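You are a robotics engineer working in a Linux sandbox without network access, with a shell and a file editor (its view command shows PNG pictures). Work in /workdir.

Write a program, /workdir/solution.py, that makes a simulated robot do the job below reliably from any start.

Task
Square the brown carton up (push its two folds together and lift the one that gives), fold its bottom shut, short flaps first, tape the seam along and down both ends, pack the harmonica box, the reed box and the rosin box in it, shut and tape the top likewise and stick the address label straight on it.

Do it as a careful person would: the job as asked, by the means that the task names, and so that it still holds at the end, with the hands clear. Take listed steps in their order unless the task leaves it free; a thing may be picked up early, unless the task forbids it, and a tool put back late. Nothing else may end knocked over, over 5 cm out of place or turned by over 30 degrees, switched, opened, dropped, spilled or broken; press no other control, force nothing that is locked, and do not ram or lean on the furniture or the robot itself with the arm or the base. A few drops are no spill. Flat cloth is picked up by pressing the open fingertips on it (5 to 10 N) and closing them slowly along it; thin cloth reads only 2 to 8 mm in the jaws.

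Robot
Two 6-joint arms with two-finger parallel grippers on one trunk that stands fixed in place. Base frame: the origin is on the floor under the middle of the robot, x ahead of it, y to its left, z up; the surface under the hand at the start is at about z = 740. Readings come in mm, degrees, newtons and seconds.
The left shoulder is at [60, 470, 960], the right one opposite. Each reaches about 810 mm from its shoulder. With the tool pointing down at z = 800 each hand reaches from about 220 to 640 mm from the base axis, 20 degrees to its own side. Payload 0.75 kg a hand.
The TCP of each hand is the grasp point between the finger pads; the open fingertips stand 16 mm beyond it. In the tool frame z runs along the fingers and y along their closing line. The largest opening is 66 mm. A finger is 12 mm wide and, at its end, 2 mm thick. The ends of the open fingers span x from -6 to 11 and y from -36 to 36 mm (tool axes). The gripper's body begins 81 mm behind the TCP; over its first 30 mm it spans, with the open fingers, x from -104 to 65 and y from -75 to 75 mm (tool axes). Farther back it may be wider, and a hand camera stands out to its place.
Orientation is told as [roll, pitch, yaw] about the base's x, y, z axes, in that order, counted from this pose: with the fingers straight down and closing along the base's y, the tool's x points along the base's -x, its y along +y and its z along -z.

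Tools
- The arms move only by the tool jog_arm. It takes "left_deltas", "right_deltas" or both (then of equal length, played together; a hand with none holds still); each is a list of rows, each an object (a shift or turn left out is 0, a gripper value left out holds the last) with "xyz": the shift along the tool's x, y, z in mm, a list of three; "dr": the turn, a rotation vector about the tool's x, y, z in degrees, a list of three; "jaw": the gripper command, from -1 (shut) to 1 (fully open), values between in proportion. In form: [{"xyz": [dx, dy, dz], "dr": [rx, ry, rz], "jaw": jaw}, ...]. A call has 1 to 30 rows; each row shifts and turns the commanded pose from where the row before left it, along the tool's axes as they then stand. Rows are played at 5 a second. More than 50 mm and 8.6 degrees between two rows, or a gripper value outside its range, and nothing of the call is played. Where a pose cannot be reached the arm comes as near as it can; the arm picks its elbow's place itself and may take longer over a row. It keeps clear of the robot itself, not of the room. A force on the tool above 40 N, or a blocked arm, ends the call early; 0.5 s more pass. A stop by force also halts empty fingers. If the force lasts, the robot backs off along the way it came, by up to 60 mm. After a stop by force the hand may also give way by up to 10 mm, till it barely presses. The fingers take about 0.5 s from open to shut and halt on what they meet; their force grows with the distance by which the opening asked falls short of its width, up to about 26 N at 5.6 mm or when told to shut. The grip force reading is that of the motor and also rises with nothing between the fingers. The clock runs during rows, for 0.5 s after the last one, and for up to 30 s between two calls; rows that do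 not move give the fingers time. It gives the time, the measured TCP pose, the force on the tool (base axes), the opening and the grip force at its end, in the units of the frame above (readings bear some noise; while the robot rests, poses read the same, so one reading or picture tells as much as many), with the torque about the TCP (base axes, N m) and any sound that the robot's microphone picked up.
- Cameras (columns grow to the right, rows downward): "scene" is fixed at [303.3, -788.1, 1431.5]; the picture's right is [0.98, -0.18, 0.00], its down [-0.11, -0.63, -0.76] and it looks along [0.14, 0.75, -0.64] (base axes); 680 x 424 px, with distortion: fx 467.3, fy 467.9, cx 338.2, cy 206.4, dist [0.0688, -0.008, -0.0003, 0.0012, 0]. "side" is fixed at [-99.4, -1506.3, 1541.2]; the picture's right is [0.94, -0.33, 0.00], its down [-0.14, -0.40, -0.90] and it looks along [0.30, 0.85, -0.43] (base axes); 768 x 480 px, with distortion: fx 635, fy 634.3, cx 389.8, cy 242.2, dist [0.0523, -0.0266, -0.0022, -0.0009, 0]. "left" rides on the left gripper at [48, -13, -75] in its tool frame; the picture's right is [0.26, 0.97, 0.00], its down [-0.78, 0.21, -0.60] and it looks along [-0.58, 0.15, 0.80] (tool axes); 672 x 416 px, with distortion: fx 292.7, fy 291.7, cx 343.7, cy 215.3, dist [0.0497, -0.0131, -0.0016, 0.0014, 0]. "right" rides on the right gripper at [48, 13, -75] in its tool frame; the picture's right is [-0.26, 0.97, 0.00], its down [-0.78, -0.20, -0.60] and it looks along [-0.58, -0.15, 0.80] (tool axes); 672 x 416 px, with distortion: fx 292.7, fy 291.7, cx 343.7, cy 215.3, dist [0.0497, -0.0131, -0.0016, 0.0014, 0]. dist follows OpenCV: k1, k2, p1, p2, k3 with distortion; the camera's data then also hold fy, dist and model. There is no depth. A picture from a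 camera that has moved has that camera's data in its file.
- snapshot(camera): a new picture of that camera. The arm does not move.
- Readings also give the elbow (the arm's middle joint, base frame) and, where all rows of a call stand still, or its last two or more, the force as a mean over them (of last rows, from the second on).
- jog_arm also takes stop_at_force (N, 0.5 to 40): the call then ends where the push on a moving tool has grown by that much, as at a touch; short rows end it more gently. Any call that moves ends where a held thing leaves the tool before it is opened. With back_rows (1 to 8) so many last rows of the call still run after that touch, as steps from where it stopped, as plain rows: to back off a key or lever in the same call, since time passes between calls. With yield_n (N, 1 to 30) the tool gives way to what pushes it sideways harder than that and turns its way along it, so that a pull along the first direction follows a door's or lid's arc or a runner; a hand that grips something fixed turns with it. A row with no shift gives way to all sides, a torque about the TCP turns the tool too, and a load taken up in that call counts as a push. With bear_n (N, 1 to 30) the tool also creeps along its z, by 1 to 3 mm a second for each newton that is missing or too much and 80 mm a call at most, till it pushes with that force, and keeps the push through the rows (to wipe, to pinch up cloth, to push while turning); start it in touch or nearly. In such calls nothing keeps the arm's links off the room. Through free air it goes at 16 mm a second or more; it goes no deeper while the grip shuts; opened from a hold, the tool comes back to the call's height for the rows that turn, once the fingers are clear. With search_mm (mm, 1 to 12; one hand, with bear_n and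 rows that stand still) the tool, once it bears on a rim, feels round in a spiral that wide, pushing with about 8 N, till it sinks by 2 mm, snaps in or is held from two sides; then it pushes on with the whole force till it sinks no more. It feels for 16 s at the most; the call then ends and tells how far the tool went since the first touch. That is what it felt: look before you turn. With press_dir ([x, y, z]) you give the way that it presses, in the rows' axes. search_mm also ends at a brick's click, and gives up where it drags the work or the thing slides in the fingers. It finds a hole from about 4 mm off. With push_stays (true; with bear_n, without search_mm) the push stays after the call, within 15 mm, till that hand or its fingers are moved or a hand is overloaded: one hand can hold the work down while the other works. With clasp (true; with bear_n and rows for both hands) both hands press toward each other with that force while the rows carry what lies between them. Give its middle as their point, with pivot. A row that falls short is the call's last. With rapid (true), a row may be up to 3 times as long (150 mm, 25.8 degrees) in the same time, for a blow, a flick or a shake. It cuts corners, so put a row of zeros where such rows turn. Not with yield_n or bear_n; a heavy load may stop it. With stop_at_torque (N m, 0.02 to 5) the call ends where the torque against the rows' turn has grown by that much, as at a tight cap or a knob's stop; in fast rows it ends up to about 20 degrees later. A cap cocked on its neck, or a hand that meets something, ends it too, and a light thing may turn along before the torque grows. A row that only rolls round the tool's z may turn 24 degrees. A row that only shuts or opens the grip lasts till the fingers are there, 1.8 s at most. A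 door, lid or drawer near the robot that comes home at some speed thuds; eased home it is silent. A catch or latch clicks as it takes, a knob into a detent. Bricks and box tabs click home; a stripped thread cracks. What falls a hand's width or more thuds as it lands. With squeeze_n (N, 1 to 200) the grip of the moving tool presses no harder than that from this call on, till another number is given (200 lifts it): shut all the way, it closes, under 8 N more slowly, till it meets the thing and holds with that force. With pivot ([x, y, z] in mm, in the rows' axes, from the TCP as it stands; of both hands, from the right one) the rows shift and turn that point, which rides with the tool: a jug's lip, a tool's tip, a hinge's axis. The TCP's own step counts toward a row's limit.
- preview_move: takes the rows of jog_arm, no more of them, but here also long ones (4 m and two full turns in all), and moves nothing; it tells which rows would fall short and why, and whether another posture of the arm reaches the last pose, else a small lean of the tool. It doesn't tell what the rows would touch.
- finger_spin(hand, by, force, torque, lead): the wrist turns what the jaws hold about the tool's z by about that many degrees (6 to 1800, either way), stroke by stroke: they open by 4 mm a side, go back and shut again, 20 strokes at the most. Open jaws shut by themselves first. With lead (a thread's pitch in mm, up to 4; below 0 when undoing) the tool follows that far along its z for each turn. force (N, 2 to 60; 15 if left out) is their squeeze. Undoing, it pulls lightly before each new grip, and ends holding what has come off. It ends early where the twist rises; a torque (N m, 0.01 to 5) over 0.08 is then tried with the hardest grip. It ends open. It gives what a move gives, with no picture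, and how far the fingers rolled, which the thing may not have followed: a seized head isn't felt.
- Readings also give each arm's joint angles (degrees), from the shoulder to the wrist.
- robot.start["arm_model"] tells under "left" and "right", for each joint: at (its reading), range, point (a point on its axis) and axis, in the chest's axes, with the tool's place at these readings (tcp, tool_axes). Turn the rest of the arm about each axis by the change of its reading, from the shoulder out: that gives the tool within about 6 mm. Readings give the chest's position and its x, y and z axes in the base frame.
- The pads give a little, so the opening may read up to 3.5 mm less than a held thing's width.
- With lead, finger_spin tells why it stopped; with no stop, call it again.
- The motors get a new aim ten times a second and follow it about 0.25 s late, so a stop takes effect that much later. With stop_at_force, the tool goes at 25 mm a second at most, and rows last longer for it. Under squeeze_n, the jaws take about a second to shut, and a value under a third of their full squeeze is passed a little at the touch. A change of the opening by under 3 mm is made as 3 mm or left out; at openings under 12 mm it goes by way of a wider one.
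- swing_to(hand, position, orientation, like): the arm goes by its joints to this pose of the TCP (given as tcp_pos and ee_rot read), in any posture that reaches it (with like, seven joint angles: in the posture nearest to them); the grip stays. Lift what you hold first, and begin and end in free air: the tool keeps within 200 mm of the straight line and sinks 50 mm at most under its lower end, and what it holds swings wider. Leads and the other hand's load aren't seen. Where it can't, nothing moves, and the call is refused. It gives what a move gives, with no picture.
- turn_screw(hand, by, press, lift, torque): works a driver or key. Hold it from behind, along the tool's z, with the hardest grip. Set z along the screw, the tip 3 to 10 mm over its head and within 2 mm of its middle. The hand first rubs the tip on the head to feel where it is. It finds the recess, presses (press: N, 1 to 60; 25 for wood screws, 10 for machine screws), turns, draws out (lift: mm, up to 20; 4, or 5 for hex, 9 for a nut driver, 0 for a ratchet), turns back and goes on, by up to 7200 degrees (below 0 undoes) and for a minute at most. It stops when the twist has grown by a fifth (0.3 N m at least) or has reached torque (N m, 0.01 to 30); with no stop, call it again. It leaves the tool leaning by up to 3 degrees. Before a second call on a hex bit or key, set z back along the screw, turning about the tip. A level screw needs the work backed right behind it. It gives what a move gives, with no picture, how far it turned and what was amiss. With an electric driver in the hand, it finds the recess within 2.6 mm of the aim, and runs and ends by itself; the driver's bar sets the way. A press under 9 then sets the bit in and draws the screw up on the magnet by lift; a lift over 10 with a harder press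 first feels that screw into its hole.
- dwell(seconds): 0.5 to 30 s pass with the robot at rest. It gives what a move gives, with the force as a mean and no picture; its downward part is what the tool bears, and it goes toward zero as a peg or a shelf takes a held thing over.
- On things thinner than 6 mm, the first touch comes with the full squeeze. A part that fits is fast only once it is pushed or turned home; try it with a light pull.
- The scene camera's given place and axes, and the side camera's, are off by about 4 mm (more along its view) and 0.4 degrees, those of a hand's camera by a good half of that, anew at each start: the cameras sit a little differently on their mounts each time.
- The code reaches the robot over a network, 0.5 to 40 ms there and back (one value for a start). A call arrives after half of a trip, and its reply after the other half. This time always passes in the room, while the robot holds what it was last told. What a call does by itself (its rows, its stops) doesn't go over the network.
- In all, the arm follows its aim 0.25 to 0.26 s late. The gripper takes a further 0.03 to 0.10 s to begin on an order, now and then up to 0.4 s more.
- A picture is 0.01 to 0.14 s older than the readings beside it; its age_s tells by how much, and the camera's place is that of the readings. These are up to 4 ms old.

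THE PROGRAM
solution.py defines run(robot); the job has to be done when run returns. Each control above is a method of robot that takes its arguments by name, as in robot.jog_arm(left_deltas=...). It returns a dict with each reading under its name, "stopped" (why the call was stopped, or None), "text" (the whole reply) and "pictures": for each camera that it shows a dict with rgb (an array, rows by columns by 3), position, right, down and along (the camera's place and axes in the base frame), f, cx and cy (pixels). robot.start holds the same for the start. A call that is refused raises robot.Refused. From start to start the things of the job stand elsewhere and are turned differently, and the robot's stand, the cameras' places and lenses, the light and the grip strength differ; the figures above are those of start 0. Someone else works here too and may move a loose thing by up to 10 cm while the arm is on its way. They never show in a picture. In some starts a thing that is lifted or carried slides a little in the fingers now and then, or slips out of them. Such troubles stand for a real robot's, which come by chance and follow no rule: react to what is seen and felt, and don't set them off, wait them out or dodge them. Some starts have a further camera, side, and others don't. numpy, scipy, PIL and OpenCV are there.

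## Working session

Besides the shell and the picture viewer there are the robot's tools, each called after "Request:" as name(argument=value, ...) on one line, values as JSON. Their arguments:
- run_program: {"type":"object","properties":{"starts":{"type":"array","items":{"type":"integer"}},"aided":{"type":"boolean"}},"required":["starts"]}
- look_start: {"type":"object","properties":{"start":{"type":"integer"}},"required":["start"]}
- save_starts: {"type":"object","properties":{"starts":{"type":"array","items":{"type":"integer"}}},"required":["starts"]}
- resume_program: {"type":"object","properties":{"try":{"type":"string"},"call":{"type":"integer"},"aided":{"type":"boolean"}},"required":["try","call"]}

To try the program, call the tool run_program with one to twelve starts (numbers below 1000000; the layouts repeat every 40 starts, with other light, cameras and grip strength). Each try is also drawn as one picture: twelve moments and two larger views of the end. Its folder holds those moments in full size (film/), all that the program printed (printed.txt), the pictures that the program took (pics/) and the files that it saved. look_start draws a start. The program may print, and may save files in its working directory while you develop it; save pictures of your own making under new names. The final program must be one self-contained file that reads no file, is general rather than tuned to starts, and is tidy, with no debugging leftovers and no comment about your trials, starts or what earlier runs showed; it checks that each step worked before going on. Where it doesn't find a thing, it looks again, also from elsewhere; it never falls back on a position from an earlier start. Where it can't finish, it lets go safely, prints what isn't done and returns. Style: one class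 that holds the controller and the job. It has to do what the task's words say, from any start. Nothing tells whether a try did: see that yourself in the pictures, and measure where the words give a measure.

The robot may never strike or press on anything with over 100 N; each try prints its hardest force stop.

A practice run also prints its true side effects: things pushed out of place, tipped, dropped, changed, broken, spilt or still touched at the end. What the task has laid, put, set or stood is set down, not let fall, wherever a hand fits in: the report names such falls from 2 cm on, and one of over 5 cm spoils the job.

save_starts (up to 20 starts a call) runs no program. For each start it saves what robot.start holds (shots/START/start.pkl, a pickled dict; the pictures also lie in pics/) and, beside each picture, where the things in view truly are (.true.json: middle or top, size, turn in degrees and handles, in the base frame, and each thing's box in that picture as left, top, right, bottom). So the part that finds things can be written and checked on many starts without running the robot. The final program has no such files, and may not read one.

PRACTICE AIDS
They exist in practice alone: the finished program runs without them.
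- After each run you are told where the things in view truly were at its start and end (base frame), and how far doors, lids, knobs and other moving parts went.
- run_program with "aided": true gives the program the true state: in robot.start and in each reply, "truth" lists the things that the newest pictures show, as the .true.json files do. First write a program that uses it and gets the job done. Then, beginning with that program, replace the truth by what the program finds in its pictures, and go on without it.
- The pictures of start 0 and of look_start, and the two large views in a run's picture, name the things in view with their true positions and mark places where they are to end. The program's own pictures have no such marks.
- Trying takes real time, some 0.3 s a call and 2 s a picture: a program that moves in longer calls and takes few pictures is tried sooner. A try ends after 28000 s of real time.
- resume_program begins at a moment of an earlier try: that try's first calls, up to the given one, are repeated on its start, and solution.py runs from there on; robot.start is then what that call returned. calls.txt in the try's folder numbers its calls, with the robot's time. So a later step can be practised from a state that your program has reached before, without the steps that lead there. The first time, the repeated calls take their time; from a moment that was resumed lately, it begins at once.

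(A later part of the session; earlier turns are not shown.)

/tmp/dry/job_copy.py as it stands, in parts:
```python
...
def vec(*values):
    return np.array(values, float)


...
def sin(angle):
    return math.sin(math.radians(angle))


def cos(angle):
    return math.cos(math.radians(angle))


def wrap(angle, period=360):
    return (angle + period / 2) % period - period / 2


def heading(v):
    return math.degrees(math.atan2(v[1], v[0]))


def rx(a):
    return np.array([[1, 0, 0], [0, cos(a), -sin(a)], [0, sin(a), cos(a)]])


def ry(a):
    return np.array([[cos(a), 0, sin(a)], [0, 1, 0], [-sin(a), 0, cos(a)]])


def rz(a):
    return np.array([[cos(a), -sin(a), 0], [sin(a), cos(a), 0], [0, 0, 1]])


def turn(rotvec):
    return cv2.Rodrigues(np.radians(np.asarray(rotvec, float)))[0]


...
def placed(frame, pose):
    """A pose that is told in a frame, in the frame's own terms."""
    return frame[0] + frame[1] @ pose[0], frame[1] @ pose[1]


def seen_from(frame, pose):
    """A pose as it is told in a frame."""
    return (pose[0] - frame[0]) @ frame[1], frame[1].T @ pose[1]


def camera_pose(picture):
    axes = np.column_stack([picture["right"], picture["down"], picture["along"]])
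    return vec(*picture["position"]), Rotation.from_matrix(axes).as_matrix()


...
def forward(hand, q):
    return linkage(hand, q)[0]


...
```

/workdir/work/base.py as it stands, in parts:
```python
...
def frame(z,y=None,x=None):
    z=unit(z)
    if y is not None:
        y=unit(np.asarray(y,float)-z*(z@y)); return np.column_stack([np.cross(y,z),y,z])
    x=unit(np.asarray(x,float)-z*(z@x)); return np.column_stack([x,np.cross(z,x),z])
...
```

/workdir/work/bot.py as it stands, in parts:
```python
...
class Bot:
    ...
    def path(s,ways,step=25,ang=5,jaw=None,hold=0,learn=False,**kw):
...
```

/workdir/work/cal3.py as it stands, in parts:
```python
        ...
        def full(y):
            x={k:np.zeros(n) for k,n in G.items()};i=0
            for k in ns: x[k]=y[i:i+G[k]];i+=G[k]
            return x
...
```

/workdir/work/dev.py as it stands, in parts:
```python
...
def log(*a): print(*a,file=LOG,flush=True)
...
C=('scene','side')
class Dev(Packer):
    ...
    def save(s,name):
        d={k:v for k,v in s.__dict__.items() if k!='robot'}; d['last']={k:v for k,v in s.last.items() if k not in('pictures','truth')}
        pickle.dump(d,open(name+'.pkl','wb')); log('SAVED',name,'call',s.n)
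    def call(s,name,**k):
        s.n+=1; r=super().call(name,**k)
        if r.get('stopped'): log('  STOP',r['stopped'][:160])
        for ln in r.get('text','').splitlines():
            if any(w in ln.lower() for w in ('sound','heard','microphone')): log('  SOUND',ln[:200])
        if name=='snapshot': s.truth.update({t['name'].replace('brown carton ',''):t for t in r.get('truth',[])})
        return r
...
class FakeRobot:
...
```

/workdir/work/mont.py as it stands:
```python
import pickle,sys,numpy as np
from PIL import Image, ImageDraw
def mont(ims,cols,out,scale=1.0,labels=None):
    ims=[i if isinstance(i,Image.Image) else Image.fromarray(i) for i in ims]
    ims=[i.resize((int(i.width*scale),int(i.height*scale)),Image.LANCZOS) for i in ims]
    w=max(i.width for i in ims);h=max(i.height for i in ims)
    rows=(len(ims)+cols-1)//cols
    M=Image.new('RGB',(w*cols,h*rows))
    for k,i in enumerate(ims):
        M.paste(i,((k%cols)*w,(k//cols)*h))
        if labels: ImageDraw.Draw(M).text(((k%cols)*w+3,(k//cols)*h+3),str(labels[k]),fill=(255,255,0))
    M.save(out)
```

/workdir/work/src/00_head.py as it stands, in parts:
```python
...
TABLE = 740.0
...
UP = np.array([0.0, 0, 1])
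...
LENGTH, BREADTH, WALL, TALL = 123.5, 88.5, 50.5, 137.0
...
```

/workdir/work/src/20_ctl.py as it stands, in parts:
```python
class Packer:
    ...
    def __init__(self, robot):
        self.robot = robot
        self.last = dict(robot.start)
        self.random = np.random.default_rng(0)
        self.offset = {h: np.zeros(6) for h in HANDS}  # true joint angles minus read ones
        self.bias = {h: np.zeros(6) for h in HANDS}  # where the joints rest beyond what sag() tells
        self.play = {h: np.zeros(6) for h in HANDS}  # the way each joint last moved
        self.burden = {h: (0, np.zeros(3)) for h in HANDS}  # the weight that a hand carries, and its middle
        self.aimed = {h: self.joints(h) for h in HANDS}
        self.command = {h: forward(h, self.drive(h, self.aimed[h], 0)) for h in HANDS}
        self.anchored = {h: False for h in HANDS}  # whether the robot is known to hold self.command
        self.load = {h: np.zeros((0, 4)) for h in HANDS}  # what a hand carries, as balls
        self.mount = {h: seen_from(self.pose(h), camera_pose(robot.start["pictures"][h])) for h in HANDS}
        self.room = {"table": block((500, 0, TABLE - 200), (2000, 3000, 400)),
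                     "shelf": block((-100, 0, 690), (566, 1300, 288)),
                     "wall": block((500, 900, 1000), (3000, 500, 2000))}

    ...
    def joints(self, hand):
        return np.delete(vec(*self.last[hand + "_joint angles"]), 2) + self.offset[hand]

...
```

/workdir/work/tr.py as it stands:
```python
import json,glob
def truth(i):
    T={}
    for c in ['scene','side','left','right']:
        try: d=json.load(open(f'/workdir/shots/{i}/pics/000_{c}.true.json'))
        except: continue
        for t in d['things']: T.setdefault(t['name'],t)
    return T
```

View /workdir/work/c1.png

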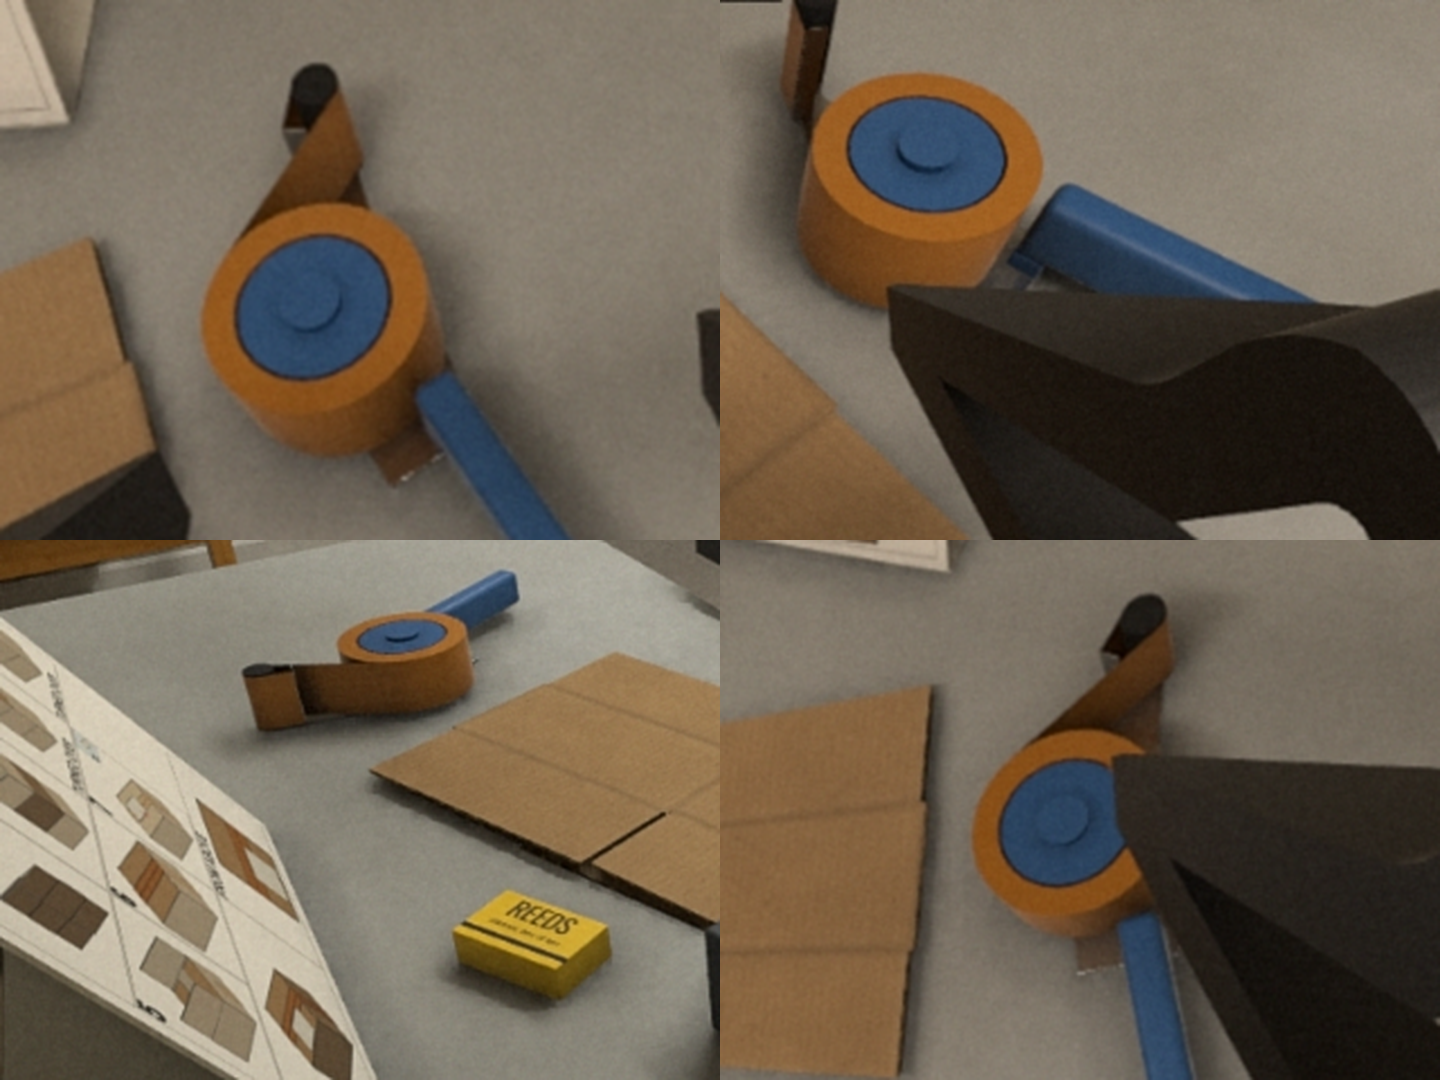

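```bash
cd /workdir; cat > work/src/12_shapes.py <<'E'


# ---- The shapes of things, as lists of convex solids in their own frames

def cuboid(xs, ys, zs):
    return np.array(list(itertools.product(xs, ys, zs)), float)


def drum(x, y, radius, zs):
    return np.array([(x + radius * cos(a), y + radius * sin(a), z) for a in range(0, 360, 15) for z in zs])


def panels(angle, upper, lower):
    """The walls and flaps of the standing carton about its middle, from its near wall round by the right one."""
    slant = 170 * vec(cos(angle), sin(angle), 0)
    corners = [vec(-120, -85, 0), vec(120, -85, 0), vec(120, -85, 0) + slant, vec(-120, -85, 0) + slant]
    solids = []
    for k, (length, half, direction) in enumerate(((240, WALL, 0), (170, 47, angle), (240, WALL, 180), (170, 47, angle + 180))):
        parts = [cuboid((0, length), (-3.5, 0), (-half, half))]
        for end, fold in ((1, upper[k]), (-1, lower[k])):
            flap = cuboid((3, length - 3), (-1.75, 1.75), (0, end * 86)) @ rx(-end * fold).T
            parts.append(flap + (0, -1.75, end * half))
        solids += [corners[k] + solid @ rz(direction).T for solid in parts]
    return solids


def flat_shape():
    """What is seen of the flat carton from above, about the middle of its underside."""
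    def plate(xs, ys):
        return np.array([(x, y, np.interp(x, (-205, -35), (7, 13))) for x in xs for y in ys])

    return ([plate((-205, -35), (-47, 47)), plate((-35, 205), (-WALL, WALL))]
            + [solid for s in (-1, 1) for solid in (plate((-202, -38), (47 * s, 133 * s)), plate((-32, 202), (WALL * s, 136.5 * s)),
                                                    cuboid((-202, -38), (125 * s, 136.5 * s), (3.5,)))])


def tube_shape(angle):
    return [solid @ rx(90).T for solid in panels(angle, (0,) * 4, (0,) * 4)]


def upturned_shape(*flaps):
    return [solid - WALL * UP for solid in panels(90, flaps, (0,) * 4)]


def upright_shape(*flaps):
    return [solid - WALL * UP for solid in panels(90, flaps, (90,) * 4)]


def box_shape(size):
    return lambda: [cuboid(*[(-length / 2, length / 2) for length in size])]


def gun_shape():
    """The blue parts of the tape gun: its handle and the hub of its roll."""
    return [cuboid((-153, -24), (-26.5, -6.5), (-14, 14)), drum(38, 9.5, 37, (24,))]


def label_shape():
    return [cuboid((-57, 57), (-38, 38), (0,))]


def leaflet_shape():
    return [cuboid((0,), (-210, 210), (0, 297)) @ ry(27).T]


def thing(shape, colour, frame, extras=(), spread=(50, 50, 0, 0, 0, 30)):
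    """Something to find. spread tells how far its place, its turn and its extras may be from what is given."""
    return SimpleNamespace(shape=shape, colour=colour, frame=frame, extras=vec(*extras), agreement=0,
                           spread=vec(*spread, *[30] * (6 + len(extras) - len(spread))))


# ---- Pictures

def project(view, eye, points):
    """The pixels at which a camera sees points."""
    local = (points - eye[0]) @ eye[1]
    x, y = (local[:, :2] / np.maximum(local[:, 2:], 1)).T
    k1, k2, p1, p2, k3 = view.distortion
    square = np.minimum(x * x + y * y, 3)
    gain = 1 + square * (k1 + square * (k2 + square * k3))
    return view.centre + view.focal * np.column_stack([x * gain + 2 * p1 * x * y + p2 * (square + 2 * x * x),
                                                      y * gain + 2 * p2 * x * y + p1 * (square + 2 * y * y)])


def sample(image, pixels, beyond=0):
    """An image's values at an array of rows of pixels."""
    return cv2.remap(image, np.clip(pixels, -99, 9999).astype(np.float32), None, cv2.INTER_LINEAR, borderValue=(beyond,) * 3)


def likeness(view, colour):
    """An image that is about 1 where a picture has a colour, and 0 or less where it is grey or has another hue."""
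    if colour not in view.likeness:
        red, green, blue = cv2.split(view.balanced)
        if colour == "white":
            view.likeness[colour] = 2 * np.minimum(np.minimum(red, green), blue) - 2
        else:
            hue, strength = HUES[colour]
            along = (red - green) * cos(hue) + (green - blue) * sin(hue)
            across = cv2.blur((red - green) * sin(hue) - (green - blue) * cos(hue), (3, 3))
            view.likeness[colour] = np.maximum(along - 3 * np.maximum(np.abs(across) - 0.04 - 0.2 * along, 0), -0.03) / strength
    return view.likeness[colour]


def outline(solids, eye, spacing):
    """Points on the outline of solids as eye sees them: for each two corners, and how far it lies from one to the other."""
    local = (np.vstack(solids) - eye[0]) @ eye[1]
    flat = local[:, :2] / np.maximum(local[:, 2:], 1)
    firsts = np.cumsum([0] + [len(solid) for solid in solids])
    rings = [a + cv2.convexHull(flat[a:b].astype(np.float32), returnPoints=False)[:, 0]
             for a, b in zip(firsts, firsts[1:]) if local[a:b, 2].min() > 20]
    found = [(i, j, (k + 0.5) / count) for ring in rings for i, j in zip(ring, np.roll(ring, -1))
             for count in [min(round(np.linalg.norm(flat[j] - flat[i]) / spacing + 0.3), 20)] for k in range(count)]
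    i, j, share = np.array(found).reshape(-1, 3).T
    i, j = i.astype(int), j.astype(int)
    seen = local[i] + share[:, None] * (local[j] - local[i])
    outward = (flat[j] - flat[i])[:, ::-1] * (1, -1)
    beside = seen[:, :2] / seen[:, 2:] + 0.25 * spacing * outward / np.linalg.norm(outward, axis=1, keepdims=True)
    free = np.ones(len(i), bool)
    for ring in rings:
        sides = flat[np.roll(ring, -1)] - flat[ring]
        free &= (((beside[:, None] - flat[ring]) * sides[:, ::-1] * (1, -1)).sum(axis=2) > 0).any(axis=1)
    return i[free], j[free], share[free, None]


def edges(view, colour, pixels, outward, reach):
    """For each pixel how far outward the colour ends most sharply, whether it does end, and whether it is in sight."""
    steps = np.arange(-reach - 2, reach + 2.1, 0.5)
    lines = pixels[:, None] + outward[:, None] * steps[:, None]
    values, hidden = sample(likeness(view, colour), lines), sample(view.hidden, lines, 1) > 0
    if colour == "white":
        hidden = sample(0 * view.hidden, lines, 1) > 0
    values = np.minimum(values, 1.4)
    drop = (values[:, 1:-7] + values[:, 2:-6] + values[:, 3:-5] - values[:, 5:-3] - values[:, 6:-2] - values[:, 7:-1]) / 3
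    clean = (values[:, 8:] < 0.55 * values[:, :-8]) & ~hidden[:, 8:] & ~hidden[:, :-8]
    best = np.clip(np.argmax(drop * clean * (1 - 0.4 * np.abs(steps[4:-4]) / reach), axis=1), 1, drop.shape[1] - 2)
    rows = np.arange(len(best))
    before, at, after = (drop[rows, best + k] for k in (-1, 0, 1))
    fine = np.clip(0.5 * (before - after) / np.minimum(before - 2 * at + after, -1e-6), -1, 1)
    middle = len(steps) // 2
    return steps[4 + best] + 0.5 * fine, clean[rows, best] & (at > 0.12), ~hidden[:, middle - 4:middle + 5].any(axis=1)
E
cat > work/src/30_see.py <<'E'

    # ---- Finding things

    def snap(self, camera):
        """Takes a picture. Its colours are divided by the table's, and what the dark arms hide is marked."""
        picture = self.call("snapshot", camera=camera)["pictures"][camera]
        view = SimpleNamespace(camera=camera, told=camera_pose(picture), distortion=picture.get("dist", [0] * 5),
                               focal=vec(picture["f"], picture.get("fy", picture["f"])), centre=vec(picture["cx"], picture["cy"]),
                               read=self.joints(camera) - self.offset[camera] if camera in HANDS else None,
                               rgb=cv2.GaussianBlur(picture["rgb"].astype(np.float32), (0, 0), 0.6))
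        if camera in self.grey:
            self.balance(view)
        return view

    def balance(self, view):
        view.balanced, view.likeness = view.rgb / self.grey[view.camera], {}
        dark = (view.balanced.max(axis=2) < 0.5) & (np.ptp(view.balanced, axis=2) < 0.1)
        thick = cv2.morphologyEx(dark.astype(np.uint8), cv2.MORPH_OPEN, np.ones((7, 7)))
        view.hidden = cv2.dilate(thick, np.ones((5, 5))).astype(np.float32)

    def learn_grey(self, views):
        """Takes the colour of the table as each camera sees it."""
        for camera in {view.camera for view in views}:
            colours = np.vstack([self.from_above(view, view.rgb, TABLE)[20:70].reshape(-1, 3) for view in views if view.camera == camera])
            colours = colours[colours.min(axis=1) > 55]
            grey = np.median(colours, axis=0)
            for _ in range(3):
                near = np.ptp(np.log(colours / grey), axis=1)
                grey = np.median(colours[near < np.percentile(near, 40)], axis=0)
            self.grey[camera] = grey.astype(np.float32)
        for view in views:
            self.balance(view)

    def eye(self, view, offset=None, skew=None):
        """Where the camera truly was."""
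        skew = self.skew[view.camera] if skew is None else skew
        pose = placed(view.told, (skew[:3], turn(skew[3:])))
        if view.camera not in HANDS:
            return pose
        offset = self.offset[view.camera] if offset is None else offset
        return placed(forward(view.camera, view.read + offset), seen_from(forward(view.camera, view.read), pose))

    def from_above(self, view, image, height, beyond=0):
        """An image of a view, laid out on the level GRID at a height."""
        points = np.column_stack([GRID.reshape(-1, 2), np.full(GRID.size // 2, height)])
        return sample(image, project(view, self.eye(view), points).reshape(GRID.shape), beyond)

    def search(self, sought, views, within=2000, turns=range(0, 360, 6)):
        """Sets a thing that stands level to the place and turn at which the most of it shows its colour."""
        points = np.vstack([solid.mean(axis=0) + share * (solid - solid.mean(axis=0))
                            for solid in sought.shape(*sought.extras) for share in (0.45, 0.85)])
        points = points[self.random.permutation(len(points))[:60]]
        heights = np.round(points[:, 2] / 15) * 15 + sought.frame[0][2]
        maps = {}
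        for height in set(heights):
            sight = [1 - self.from_above(view, view.hidden, height, 1) for view in views]
            shown = [np.clip(1.6 * self.from_above(view, likeness(view, sought.colour), height) - 0.3, 0, 1) for view in views]
            maps[height] = np.sum(np.multiply(sight, shown), axis=0) / (np.sum(sight, axis=0) + 0.3)
        allowed = np.linalg.norm(GRID - sought.frame[0][:2], axis=2) < within
        best = 0, sought.frame
        for axes in (rz(angle) @ sought.frame[1] for angle in turns):
            score = allowed * sum(cv2.warpAffine(maps[height], vec((1, 0, -y), (0, 1, -x)), GRID.shape[1::-1])
                                  for height, (x, y, _) in zip(heights, points @ axes.T / CELL)) / len(points)
            if score.max() > best[0]:
                best = score.max(), (vec(*GRID.reshape(-1, 2)[score.argmax()], sought.frame[0][2]), axes)
        sought.frame = best[1]
        return best[0]

    def fit(self, things, views, reaches=(14, 7, 4, 3), calibrate=False):
        """Moves things, and if asked the cameras and the joints' offsets, till their outlines lie on the pictures' edges."""
        cameras = sorted(self.grey) if calibrate else []
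        spreads = ([each.spread for each in things] + [OFFSET_SPREAD] * 2 * calibrate
                   + [SKEW_SPREAD[camera in HANDS] for camera in cameras])
        spread, splits = np.concatenate(spreads), np.cumsum([len(s) for s in spreads])[:-1]
        given = [(each.frame, each.extras) for each in things]

        def state(unknowns):
            values = np.zeros(len(spread))
            values[spread > 0] = unknowns * spread[spread > 0]
            values = np.split(values, splits)
            poses = [((frame[0] + v[:3], turn(v[3:6]) @ frame[1]), extras + v[6:]) for (frame, extras), v in zip(given, values)]
            return poses, dict(zip(HANDS, values[len(things):])), dict(zip(cameras, values[len(things) + 2:]))

        def scene(unknowns):
            poses, offsets, skews = state(unknowns)
            return ([[frame[0] + solid @ frame[1].T for solid in each.shape(*extras)] for each, (frame, extras) in zip(things, poses)],
                    [self.eye(view, offsets.get(view.camera), skews.get(view.camera)) for view in views])

        def misses(unknowns):
            solids, eyes = scene(unknowns)
            corners = [np.vstack(shape) for shape in solids]
            errors = np.concatenate([[]] + [((project(views[v], eyes[v], corners[t][i] + share * (corners[t][j] - corners[t][i]))
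                                              - pixels) * outward).sum(axis=1) for t, v, i, j, share, pixels, outward in matches])
            soft = 0.3 + reach / 8
            return np.concatenate([np.sign(errors) * soft * np.sqrt(np.log1p((errors / soft) ** 2)), unknowns])

        unknowns = np.zeros(np.count_nonzero(spread))
        if calibrate:
            unknowns[-6 * (2 + len(cameras)):] = (np.concatenate([self.offset[h] for h in HANDS] + [self.skew[c] for c in cameras])
                                                  / spread[-6 * (2 + len(cameras)):])
        for reach in reaches:
            solids, eyes = scene(unknowns)
            matches, counts = [], np.zeros((len(things), 2))
            for (t, each), (v, view) in itertools.product(enumerate(things), enumerate(views)):
                i, j, share = outline(solids[t], eyes[v], 8 / view.focal[0])
                if not len(i):
                    continue
                corners = np.vstack(solids[t])
                pixels, ahead = (project(view, eyes[v], corners[i] + s * (corners[j] - corners[i])) for s in (share, share + 0.01))
                outward = (ahead - pixels)[:, ::-1] * (1, -1) / (np.linalg.norm(ahead - pixels, axis=1, keepdims=True) + 1e-9)
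                away, found, in_sight = edges(view, each.colour, pixels, outward, reach)
                counts[t] += np.sum(found & in_sight & (np.abs(away) < 1.5)), np.sum(in_sight)
                matches.append((t, v, *[a[found] for a in (i, j, share, pixels + away[:, None] * outward, outward)]))
            unknowns = least_squares(misses, unknowns, max_nfev=8, diff_step=None).x
        poses, offsets, skews = state(unknowns)
        for each, pose, (agreeing, in_sight) in zip(things, poses, counts):
            (each.frame, each.extras), each.agreement = pose, agreeing / (in_sight + 5)
        for hand, offset in offsets.items():
            self.aimed[hand], self.offset[hand] = self.aimed[hand] + offset - self.offset[hand], offset
        self.skew.update(skews)
        self.debug = matches, misses(unknowns), scene(unknowns)
E
python3 - <<'E'
p='/workdir/work/src/00_head.py'; s=open(p).read()
s+='''# Colours, after division by the table's: the direction and the length of (red - green, green - blue).
HUES = {"brown": (50, 0.3), "red": (8, 0.65), "yellow": (76, 0.75), "green": (142, 0.42), "blue": (237, 0.43)}
CELL = 6
GRID = np.stack(np.meshgrid(np.arange(160.0, 860, CELL), np.arange(-800.0, 560, CELL), indexing="ij"), axis=2)
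# How far the joints' readings may be off, and the places and axes of the fixed cameras and of those on the hands.
OFFSET_SPREAD = np.array([0.7, 0.7, 0.7, 0.7, 0.7, 1.8])
SKEW_SPREAD = np.array([[4, 4, 8, 0.4, 0.4, 0.4], [2.5, 2.5, 3.5, 0.3, 0.3, 0.3]])
'''
open(p,'w').write(s)
p='/workdir/work/src/20_ctl.py'; s=open(p).read()
s=s.replace('''        self.room = {"table"''','''        self.skew = {camera: np.zeros(6) for camera in robot.start["pictures"]}  # how each camera is off its given pose
        self.grey = {}  # the table's colour in each camera
        self.room = {"table"''')
open(p,'w').write(s)
E
cat > work/see.py <<'E'
import sys,os,glob; os.chdir('/tmp/dry'); sys.path.insert(0,'/workdir/work')
from dev import *
from tr import truth
from mont import mont
np.set_printoptions(precision=2)
class Replay(Dev):
    def call(s,name,camera):
        c,p,q=s.D.pop(0); assert c==camera
        if q is not None: s.last[c+'_joint angles']=np.insert(q,2,0)
        return {'pictures':{c:p}}
def load(r):
    D,T=pickle.load(open(r+'/survey.pkl','rb')); i=int(r.split('start')[1])%40
    b=Replay(FakeRobot(i)); b.skew={c:np.zeros(6) for c in('left','right','scene','side')}; b.D=list(D); V=[b.snap(d[0]) for d in D]; b.learn_grey(V); return b,V,{**truth(i),**T}
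def draw(b,V,ks,scale=1,cols=2,out='/workdir/work/c1.png'):
    matches,_,(solids,eyes)=b.debug; ims=[]
    for k in ks:
        im=cv2.resize(np.clip(V[k].balanced*150,0,255).astype(np.uint8),None,fx=2,fy=2); 
        im[cv2.resize(V[k].hidden,None,fx=2,fy=2)>0,2]+=40
        for s in solids:
            i,j,sh=outline(s,eyes[k],4/V[k].focal[0]); C=np.vstack(s)
            if len(i):
                for u in project(V[k],eyes[k],C[i]+sh*(C[j]-C[i])): cv2.circle(im,tuple(np.clip(2*u+.5,-99,9999).round().astype(int).tolist()),0,(0,255,0),-1)
        for t,v,i,j,sh,px,o in matches:
            if v==k:
                for u in px: cv2.circle(im,tuple((2*u+.5).round().astype(int).tolist()),1,(255,0,255),-1)
        ims.append(im)
    mont(ims,cols,out,scale/2)
def terr(th,t,off=(0,0),dy=0,per=360):
    c=vec(*t['centre'])+rz(t['yaw'])@vec(*off,0); return '(%4.1f %4.1f %4.1f a%.2f)'%(*(th.frame[0]-c)[:2],wrap(heading(th.frame[1][:,0])-t['yaw']-dy,per),th.agreement)
if __name__=='__main__':
  for r in sorted(glob.glob('/workdir/runs/055_*')):
    t0=time.time(); b,V,T=load(r)
    c=thing(flat_shape,'brown',(vec(0,0,TABLE),np.eye(3))); s=b.search(c,V,turns=range(0,180,4)); e0=terr(c,T['brown carton'],(85,0),0,180)
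    if abs(wrap(heading(c.frame[1][:,0])-T['brown carton']['yaw']))>90: c.frame=c.frame[0],c.frame[1]@rz(180)
    b.fit([c],V,(25,18,10,6,4,3,3),True)
    print(r[-2:],'%.2f'%s,e0,terr(c,T['brown carton'],(85,0)),b.offset['left'],b.offset['right'],'%.2f %d %.0fs'%(np.median(abs(b.debug[1])),len(b.debug[1]),time.time()-t0))
    if r[-2:]=='60': draw(b,V,(0,2,8,10),1.3)
E
python3 work/see.py
```

```text
Traceback (most recent call last):
  File "/workdir/work/see.py", line 35, in <module>
    b.fit([c],V,(25,18,10,6,4,3,3),True)
    ~~~~~^^^^^^^^^^^^^^^^^^^^^^^^^^^^^^^
  File "/tmp/dry/job_copy.py", line 758, in fit
    spread, splits = np.concatenate(spreads), np.cumsum([len(s) for s in spreads])[:-1]
                     ~~~~~~~~~~~~~~^^^^^^^^^
ValueError: all the input arrays must have same number of dimensions, but the array at index 0 has 1 dimension(s) and the array at index 3 has 3 dimension(s)
```

```bash
cd /workdir; sed -i 's/SKEW_SPREAD\[camera in HANDS\]/SKEW_SPREAD[int(camera in HANDS)]/' work/src/30_see.py; python3 work/see.py
```

```text
40 0.83 (-19.8 66.9 -88.0 a0.00) (-27.2 60.3 -87.8 a0.19) [ 0.59  0.58 -0.54  0.27 -0.99  1.85] [-0.12  0.94  2.21 -0.09  0.29 -0.11] 0.44 419 5s
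42 0.76 (62.4 30.7 -89.0 a0.00) (73.4 55.3 -89.1 a0.16) [ 0.75  4.83 -0.5  -1.24 -1.27  3.75] [ 1.33  3.51 -2.86  3.23 -0.62  2.21] 0.60 439 5s
46 0.80 (80.4 -12.3 -85.0 a0.00) (79.6 12.3 -88.7 a0.18) [-1.35  1.5   1.9   1.04  1.44 -2.17] [ 0.12  4.61 -2.39 -0.53 -0.15  3.77] 0.71 513 5s
48 0.82 (17.6 -2.5  0.0 a0.00) (-1.0  0.3  0.2 a0.85) [ 1.18  0.28 -0.43 -3.25  0.59 -0.32] [ 0.28 -0.01 -0.19 -0.86  0.94  2.41] 0.27 1461 5s
50 0.49 (75.5 -26.0 -57.0 a0.00) (50.4 -10.2 -49.3 a0.06) [-1.3   0.95  0.52  0.31 -0.29 -0.2 ] [ 0.8  -0.65 -0.22 -0.31 -0.51 -2.03] 0.67 233 5s
54 0.77 (-1.9 -7.2 -6.0 a0.00) (-10.5  0.8 -0.5 a0.77) [ 2.09 -0.34  0.53 -3.29 -1.41  1.59] [ 0.46  0.07  0.4  -1.57  2.17  0.19] 0.38 1175 5s
59 0.82 (-4.5 21.6  4.0 a0.00) ( 3.0  0.5  0.4 a0.82) [-0.23 -0.27  0.06  1.09 -0.7   0.4 ] [ 0.59  0.13 -0.46 -1.76  0.64  3.08] 0.33 1445 5s
60 0.79 (69.7 42.8 -88.0 a0.00) (66.4 31.5 -91.7 a0.16) [ 1.07  0.22  1.03 -0.66 -0.46 -1.44] [-0.1  -0.92  0.75 -0.09 -1.57 -0.23] 0.56 436 5s
61 0.86 ( 2.9 19.8  1.0 a0.00) (-8.8  3.6  0.7 a0.84) [-0.39 -0.42  0.5   1.    1.84 -1.03] [ 1.4   0.14  0.42 -1.22  0.3  -0.01] 0.42 1213 5s
65 0.30 (-45.0 45.9 -4.0 a0.00) ( 0.3 -4.1 -1.1 a0.38) [ 0.08  0.05  0.17  2.23 -3.69 -0.37] [-0.03  0.04 -0.14 -1.86 -0.68 -3.15] 0.29 727 5s
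76 0.47 (-5.7 -3.2  4.0 a0.00) (-4.4  0.1  0.3 a0.52) [-0.13 -0.03 -0.07 -0.24  1.27 -1.8 ] [-0.02 -0.07  0.09  0.54  0.68  3.46] 0.26 945 5s
79 0.77 (-54.8 75.8 88.0 a0.00) (-54.7 73.6 94.6 a0.18) [ 1.47  2.43 -1.01  0.62 -2.59 -0.63] [ 0.58 -0.68  0.9  -1.76 -0.97  6.63] 0.54 347 5s
```

```bash
cd /workdir; cat > /tmp/s.py <<'E'
import sys; sys.path.insert(0,'/workdir/work')
from see import *
ims=[]
for n in (60,65,50):
    b,V,T=load(f'/workdir/runs/055_start{n}'); print(b.grey)
    sight=[1-b.from_above(v,v.hidden,750,1) for v in V]; shown=[np.clip(1.6*b.from_above(v,likeness(v,'brown'),750)-.3,0,1) for v in V]
    m=np.sum(np.multiply(sight,shown),0)/(np.sum(sight,0)+.3); ims.append(cv2.resize((m[::-1,::-1]*255).astype(np.uint8),None,fx=3,fy=3))
    for k in (0,8): ims.append(np.clip(likeness(V[k],'brown')*150+30,0,255).astype(np.uint8))
mont([np.dstack([i]*3) for i in ims],3,'/workdir/work/c1.png',.7)
E
python3 /tmp/s.py
```

```text
{'side': array([149.5 , 147.04, 135.54], dtype=float32), 'left': array([139.78, 136.19, 124.52], dtype=float32), 'scene': array([142.62, 107.47,  71.78], dtype=float32), 'right': array([128.6 , 119.63, 105.95], dtype=float32)}
{'side': array([179.3 , 140.07,  90.83], dtype=float32), 'left': array([187.71, 182.44, 166.06], dtype=float32), 'scene': array([176.56, 138.77,  91.36], dtype=float32), 'right': array([172.5 , 132.47,  85.87], dtype=float32)}
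{'side': array([126.94, 118.34, 101.82], dtype=float32), 'left': array([153.19, 117.37,  73.66], dtype=float32), 'scene': array([144.55, 137.4 , 120.73], dtype=float32), 'right': array([140.81, 133.47, 114.56], dtype=float32)}
```

View /workdir/work/c1.png

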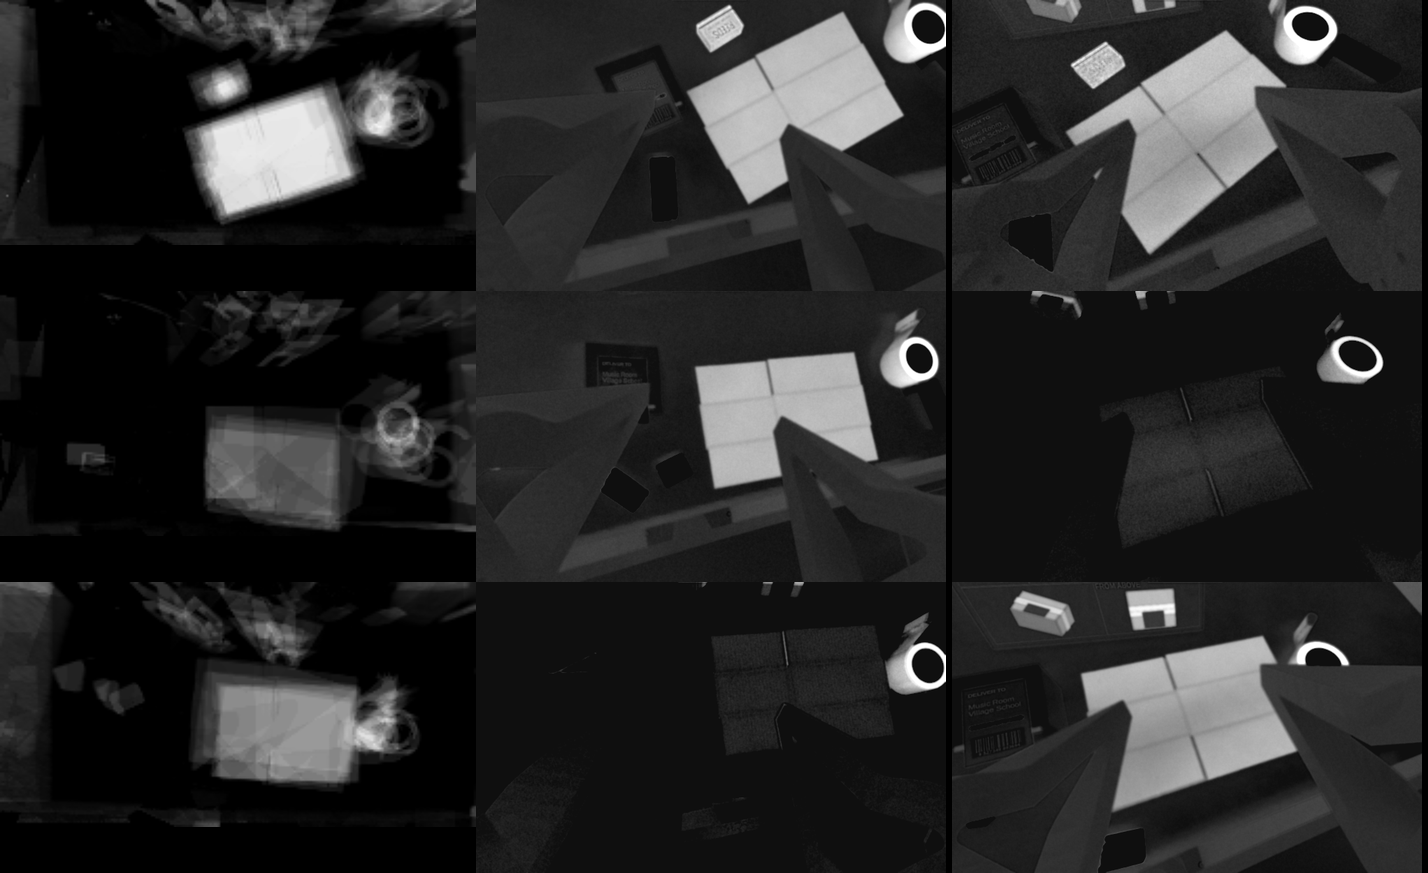

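```bash
cd /workdir; python3 - <<'E'
p='/workdir/work/src/30_see.py'; s=open(p).read()
a=s.index("            colours = colours[colours.min"); b=s.index("        for view in views:\n            self.balance")
s=s[:a]+'''            colours = colours[colours.min(axis=1) > 60]
            least_brown = colours[np.argsort(colours[:, 0] / colours[:, 2])]
            self.grey[camera] = np.median(least_brown[len(colours) // 10:len(colours) // 2], axis=0)
'''+s[b:]
a=s.index("        points = np.vstack([solid.mean"); b=s.index("        heights = ")
s=s[:a]+'''        lines = np.array([pair for solid in sought.shape(*sought.extras) for pair in itertools.combinations(0.9 * solid + 0.1 * solid.mean(axis=0), 2)])
        lengths = np.linalg.norm(lines[:, 1] - lines[:, 0], axis=1)
        lines = lines[self.random.choice(len(lines), 100, p=lengths / lengths.sum())]
        points = lines[:, 0] + self.random.random((100, 1)) * (lines[:, 1] - lines[:, 0])
'''+s[b:]
open(p,'w').write(s)
E
python3 work/see.py
```

```text
40 0.85 ( 4.2  6.9  0.0 a0.00) (-7.6  2.8  0.7 a0.86) [ 0.89  0.16  0.31 -2.27  0.87  2.54] [ 0.21 -0.54  0.68  0.26  0.97  2.2 ] 0.32 1557 5s
42 0.79 (20.4  0.7 -5.0 a0.00) (-6.5 -0.2 -0.7 a0.81) [ 2.27  0.58 -0.55 -4.89 -0.57  4.41] [-1.01 -0.28  0.43  2.34  1.53  1.87] 0.29 1293 5s
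46 0.80 (20.4 -0.3 -1.0 a0.00) (-2.1  4.3  0.8 a0.89) [-0.91  0.12  0.01  1.8   1.97 -1.77] [ 0.56  0.01  0.12  0.67 -0.46  6.03] 0.40 1553 5s
48 0.84 (23.6 -8.5  0.0 a0.00) (-1.0  0.4  0.2 a0.85) [ 1.18  0.29 -0.43 -3.25  0.59 -0.32] [ 0.29 -0.02 -0.19 -0.86  0.94  2.41] 0.27 1459 5s
50 0.84 ( 9.5 10.0 -5.0 a0.00) (-3.8 -1.4 -0.7 a0.80) [ 0.02  0.08 -0.38  1.15  0.34  0.78] [ 0.33 -0.2   0.51 -1.39  0.36 -4.12] 0.23 1342 5s
54 0.76 (16.1 -7.2 -10.0 a0.00) (-10.5  0.9 -0.5 a0.78) [ 2.08 -0.33  0.52 -3.3  -1.4   1.59] [ 0.47  0.06  0.41 -1.56  2.16  0.17] 0.39 1158 5s
59 0.84 (13.5  9.6  0.0 a0.00) ( 3.0  0.4  0.4 a0.82) [-0.23 -0.26  0.06  1.09 -0.7   0.4 ] [ 0.58  0.13 -0.46 -1.76  0.64  3.07] 0.33 1446 5s
60 0.84 ( 9.7  6.8  0.0 a0.00) ( 3.3  3.9  0.3 a0.86) [-1.04 -0.5   0.83  1.87 -0.54 -2.31] [ 0.65  0.01 -0.09 -0.11 -1.55 -0.8 ] 0.27 1519 5s
61 0.87 (14.9  7.8 -3.0 a0.00) (-8.7  3.7  0.7 a0.84) [-0.4  -0.42  0.5   1.    1.85 -1.03] [ 1.4   0.12  0.42 -1.22  0.3   0.  ] 0.42 1214 5s
65 0.83 (-3.0 33.9 -4.0 a0.00) ( 1.0 -4.4 -1.0 a0.85) [ 0.04  0.06  0.13  2.25 -3.69 -0.36] [ 0.02 -0.19  0.52 -1.77 -0.84 -3.15] 0.28 1444 5s
76 0.85 ( 6.3 -15.2  0.0 a0.00) (-7.1  4.4  0.8 a0.86) [-0.22 -0.16  0.7  -0.45  1.4  -2.06] [ 0.6  -0.07  0.07  0.55  0.69  3.51] 0.32 1446 5s
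79 0.76 (-0.8 -38.2  0.0 a0.00) (-1.4 -0.4 -0.5 a0.82) [ 0.39 -0.09  0.1   0.08 -1.03 -1.77] [-2.53 -0.27  0.28  6.48  0.56  2.65] 0.28 1231 5s
```

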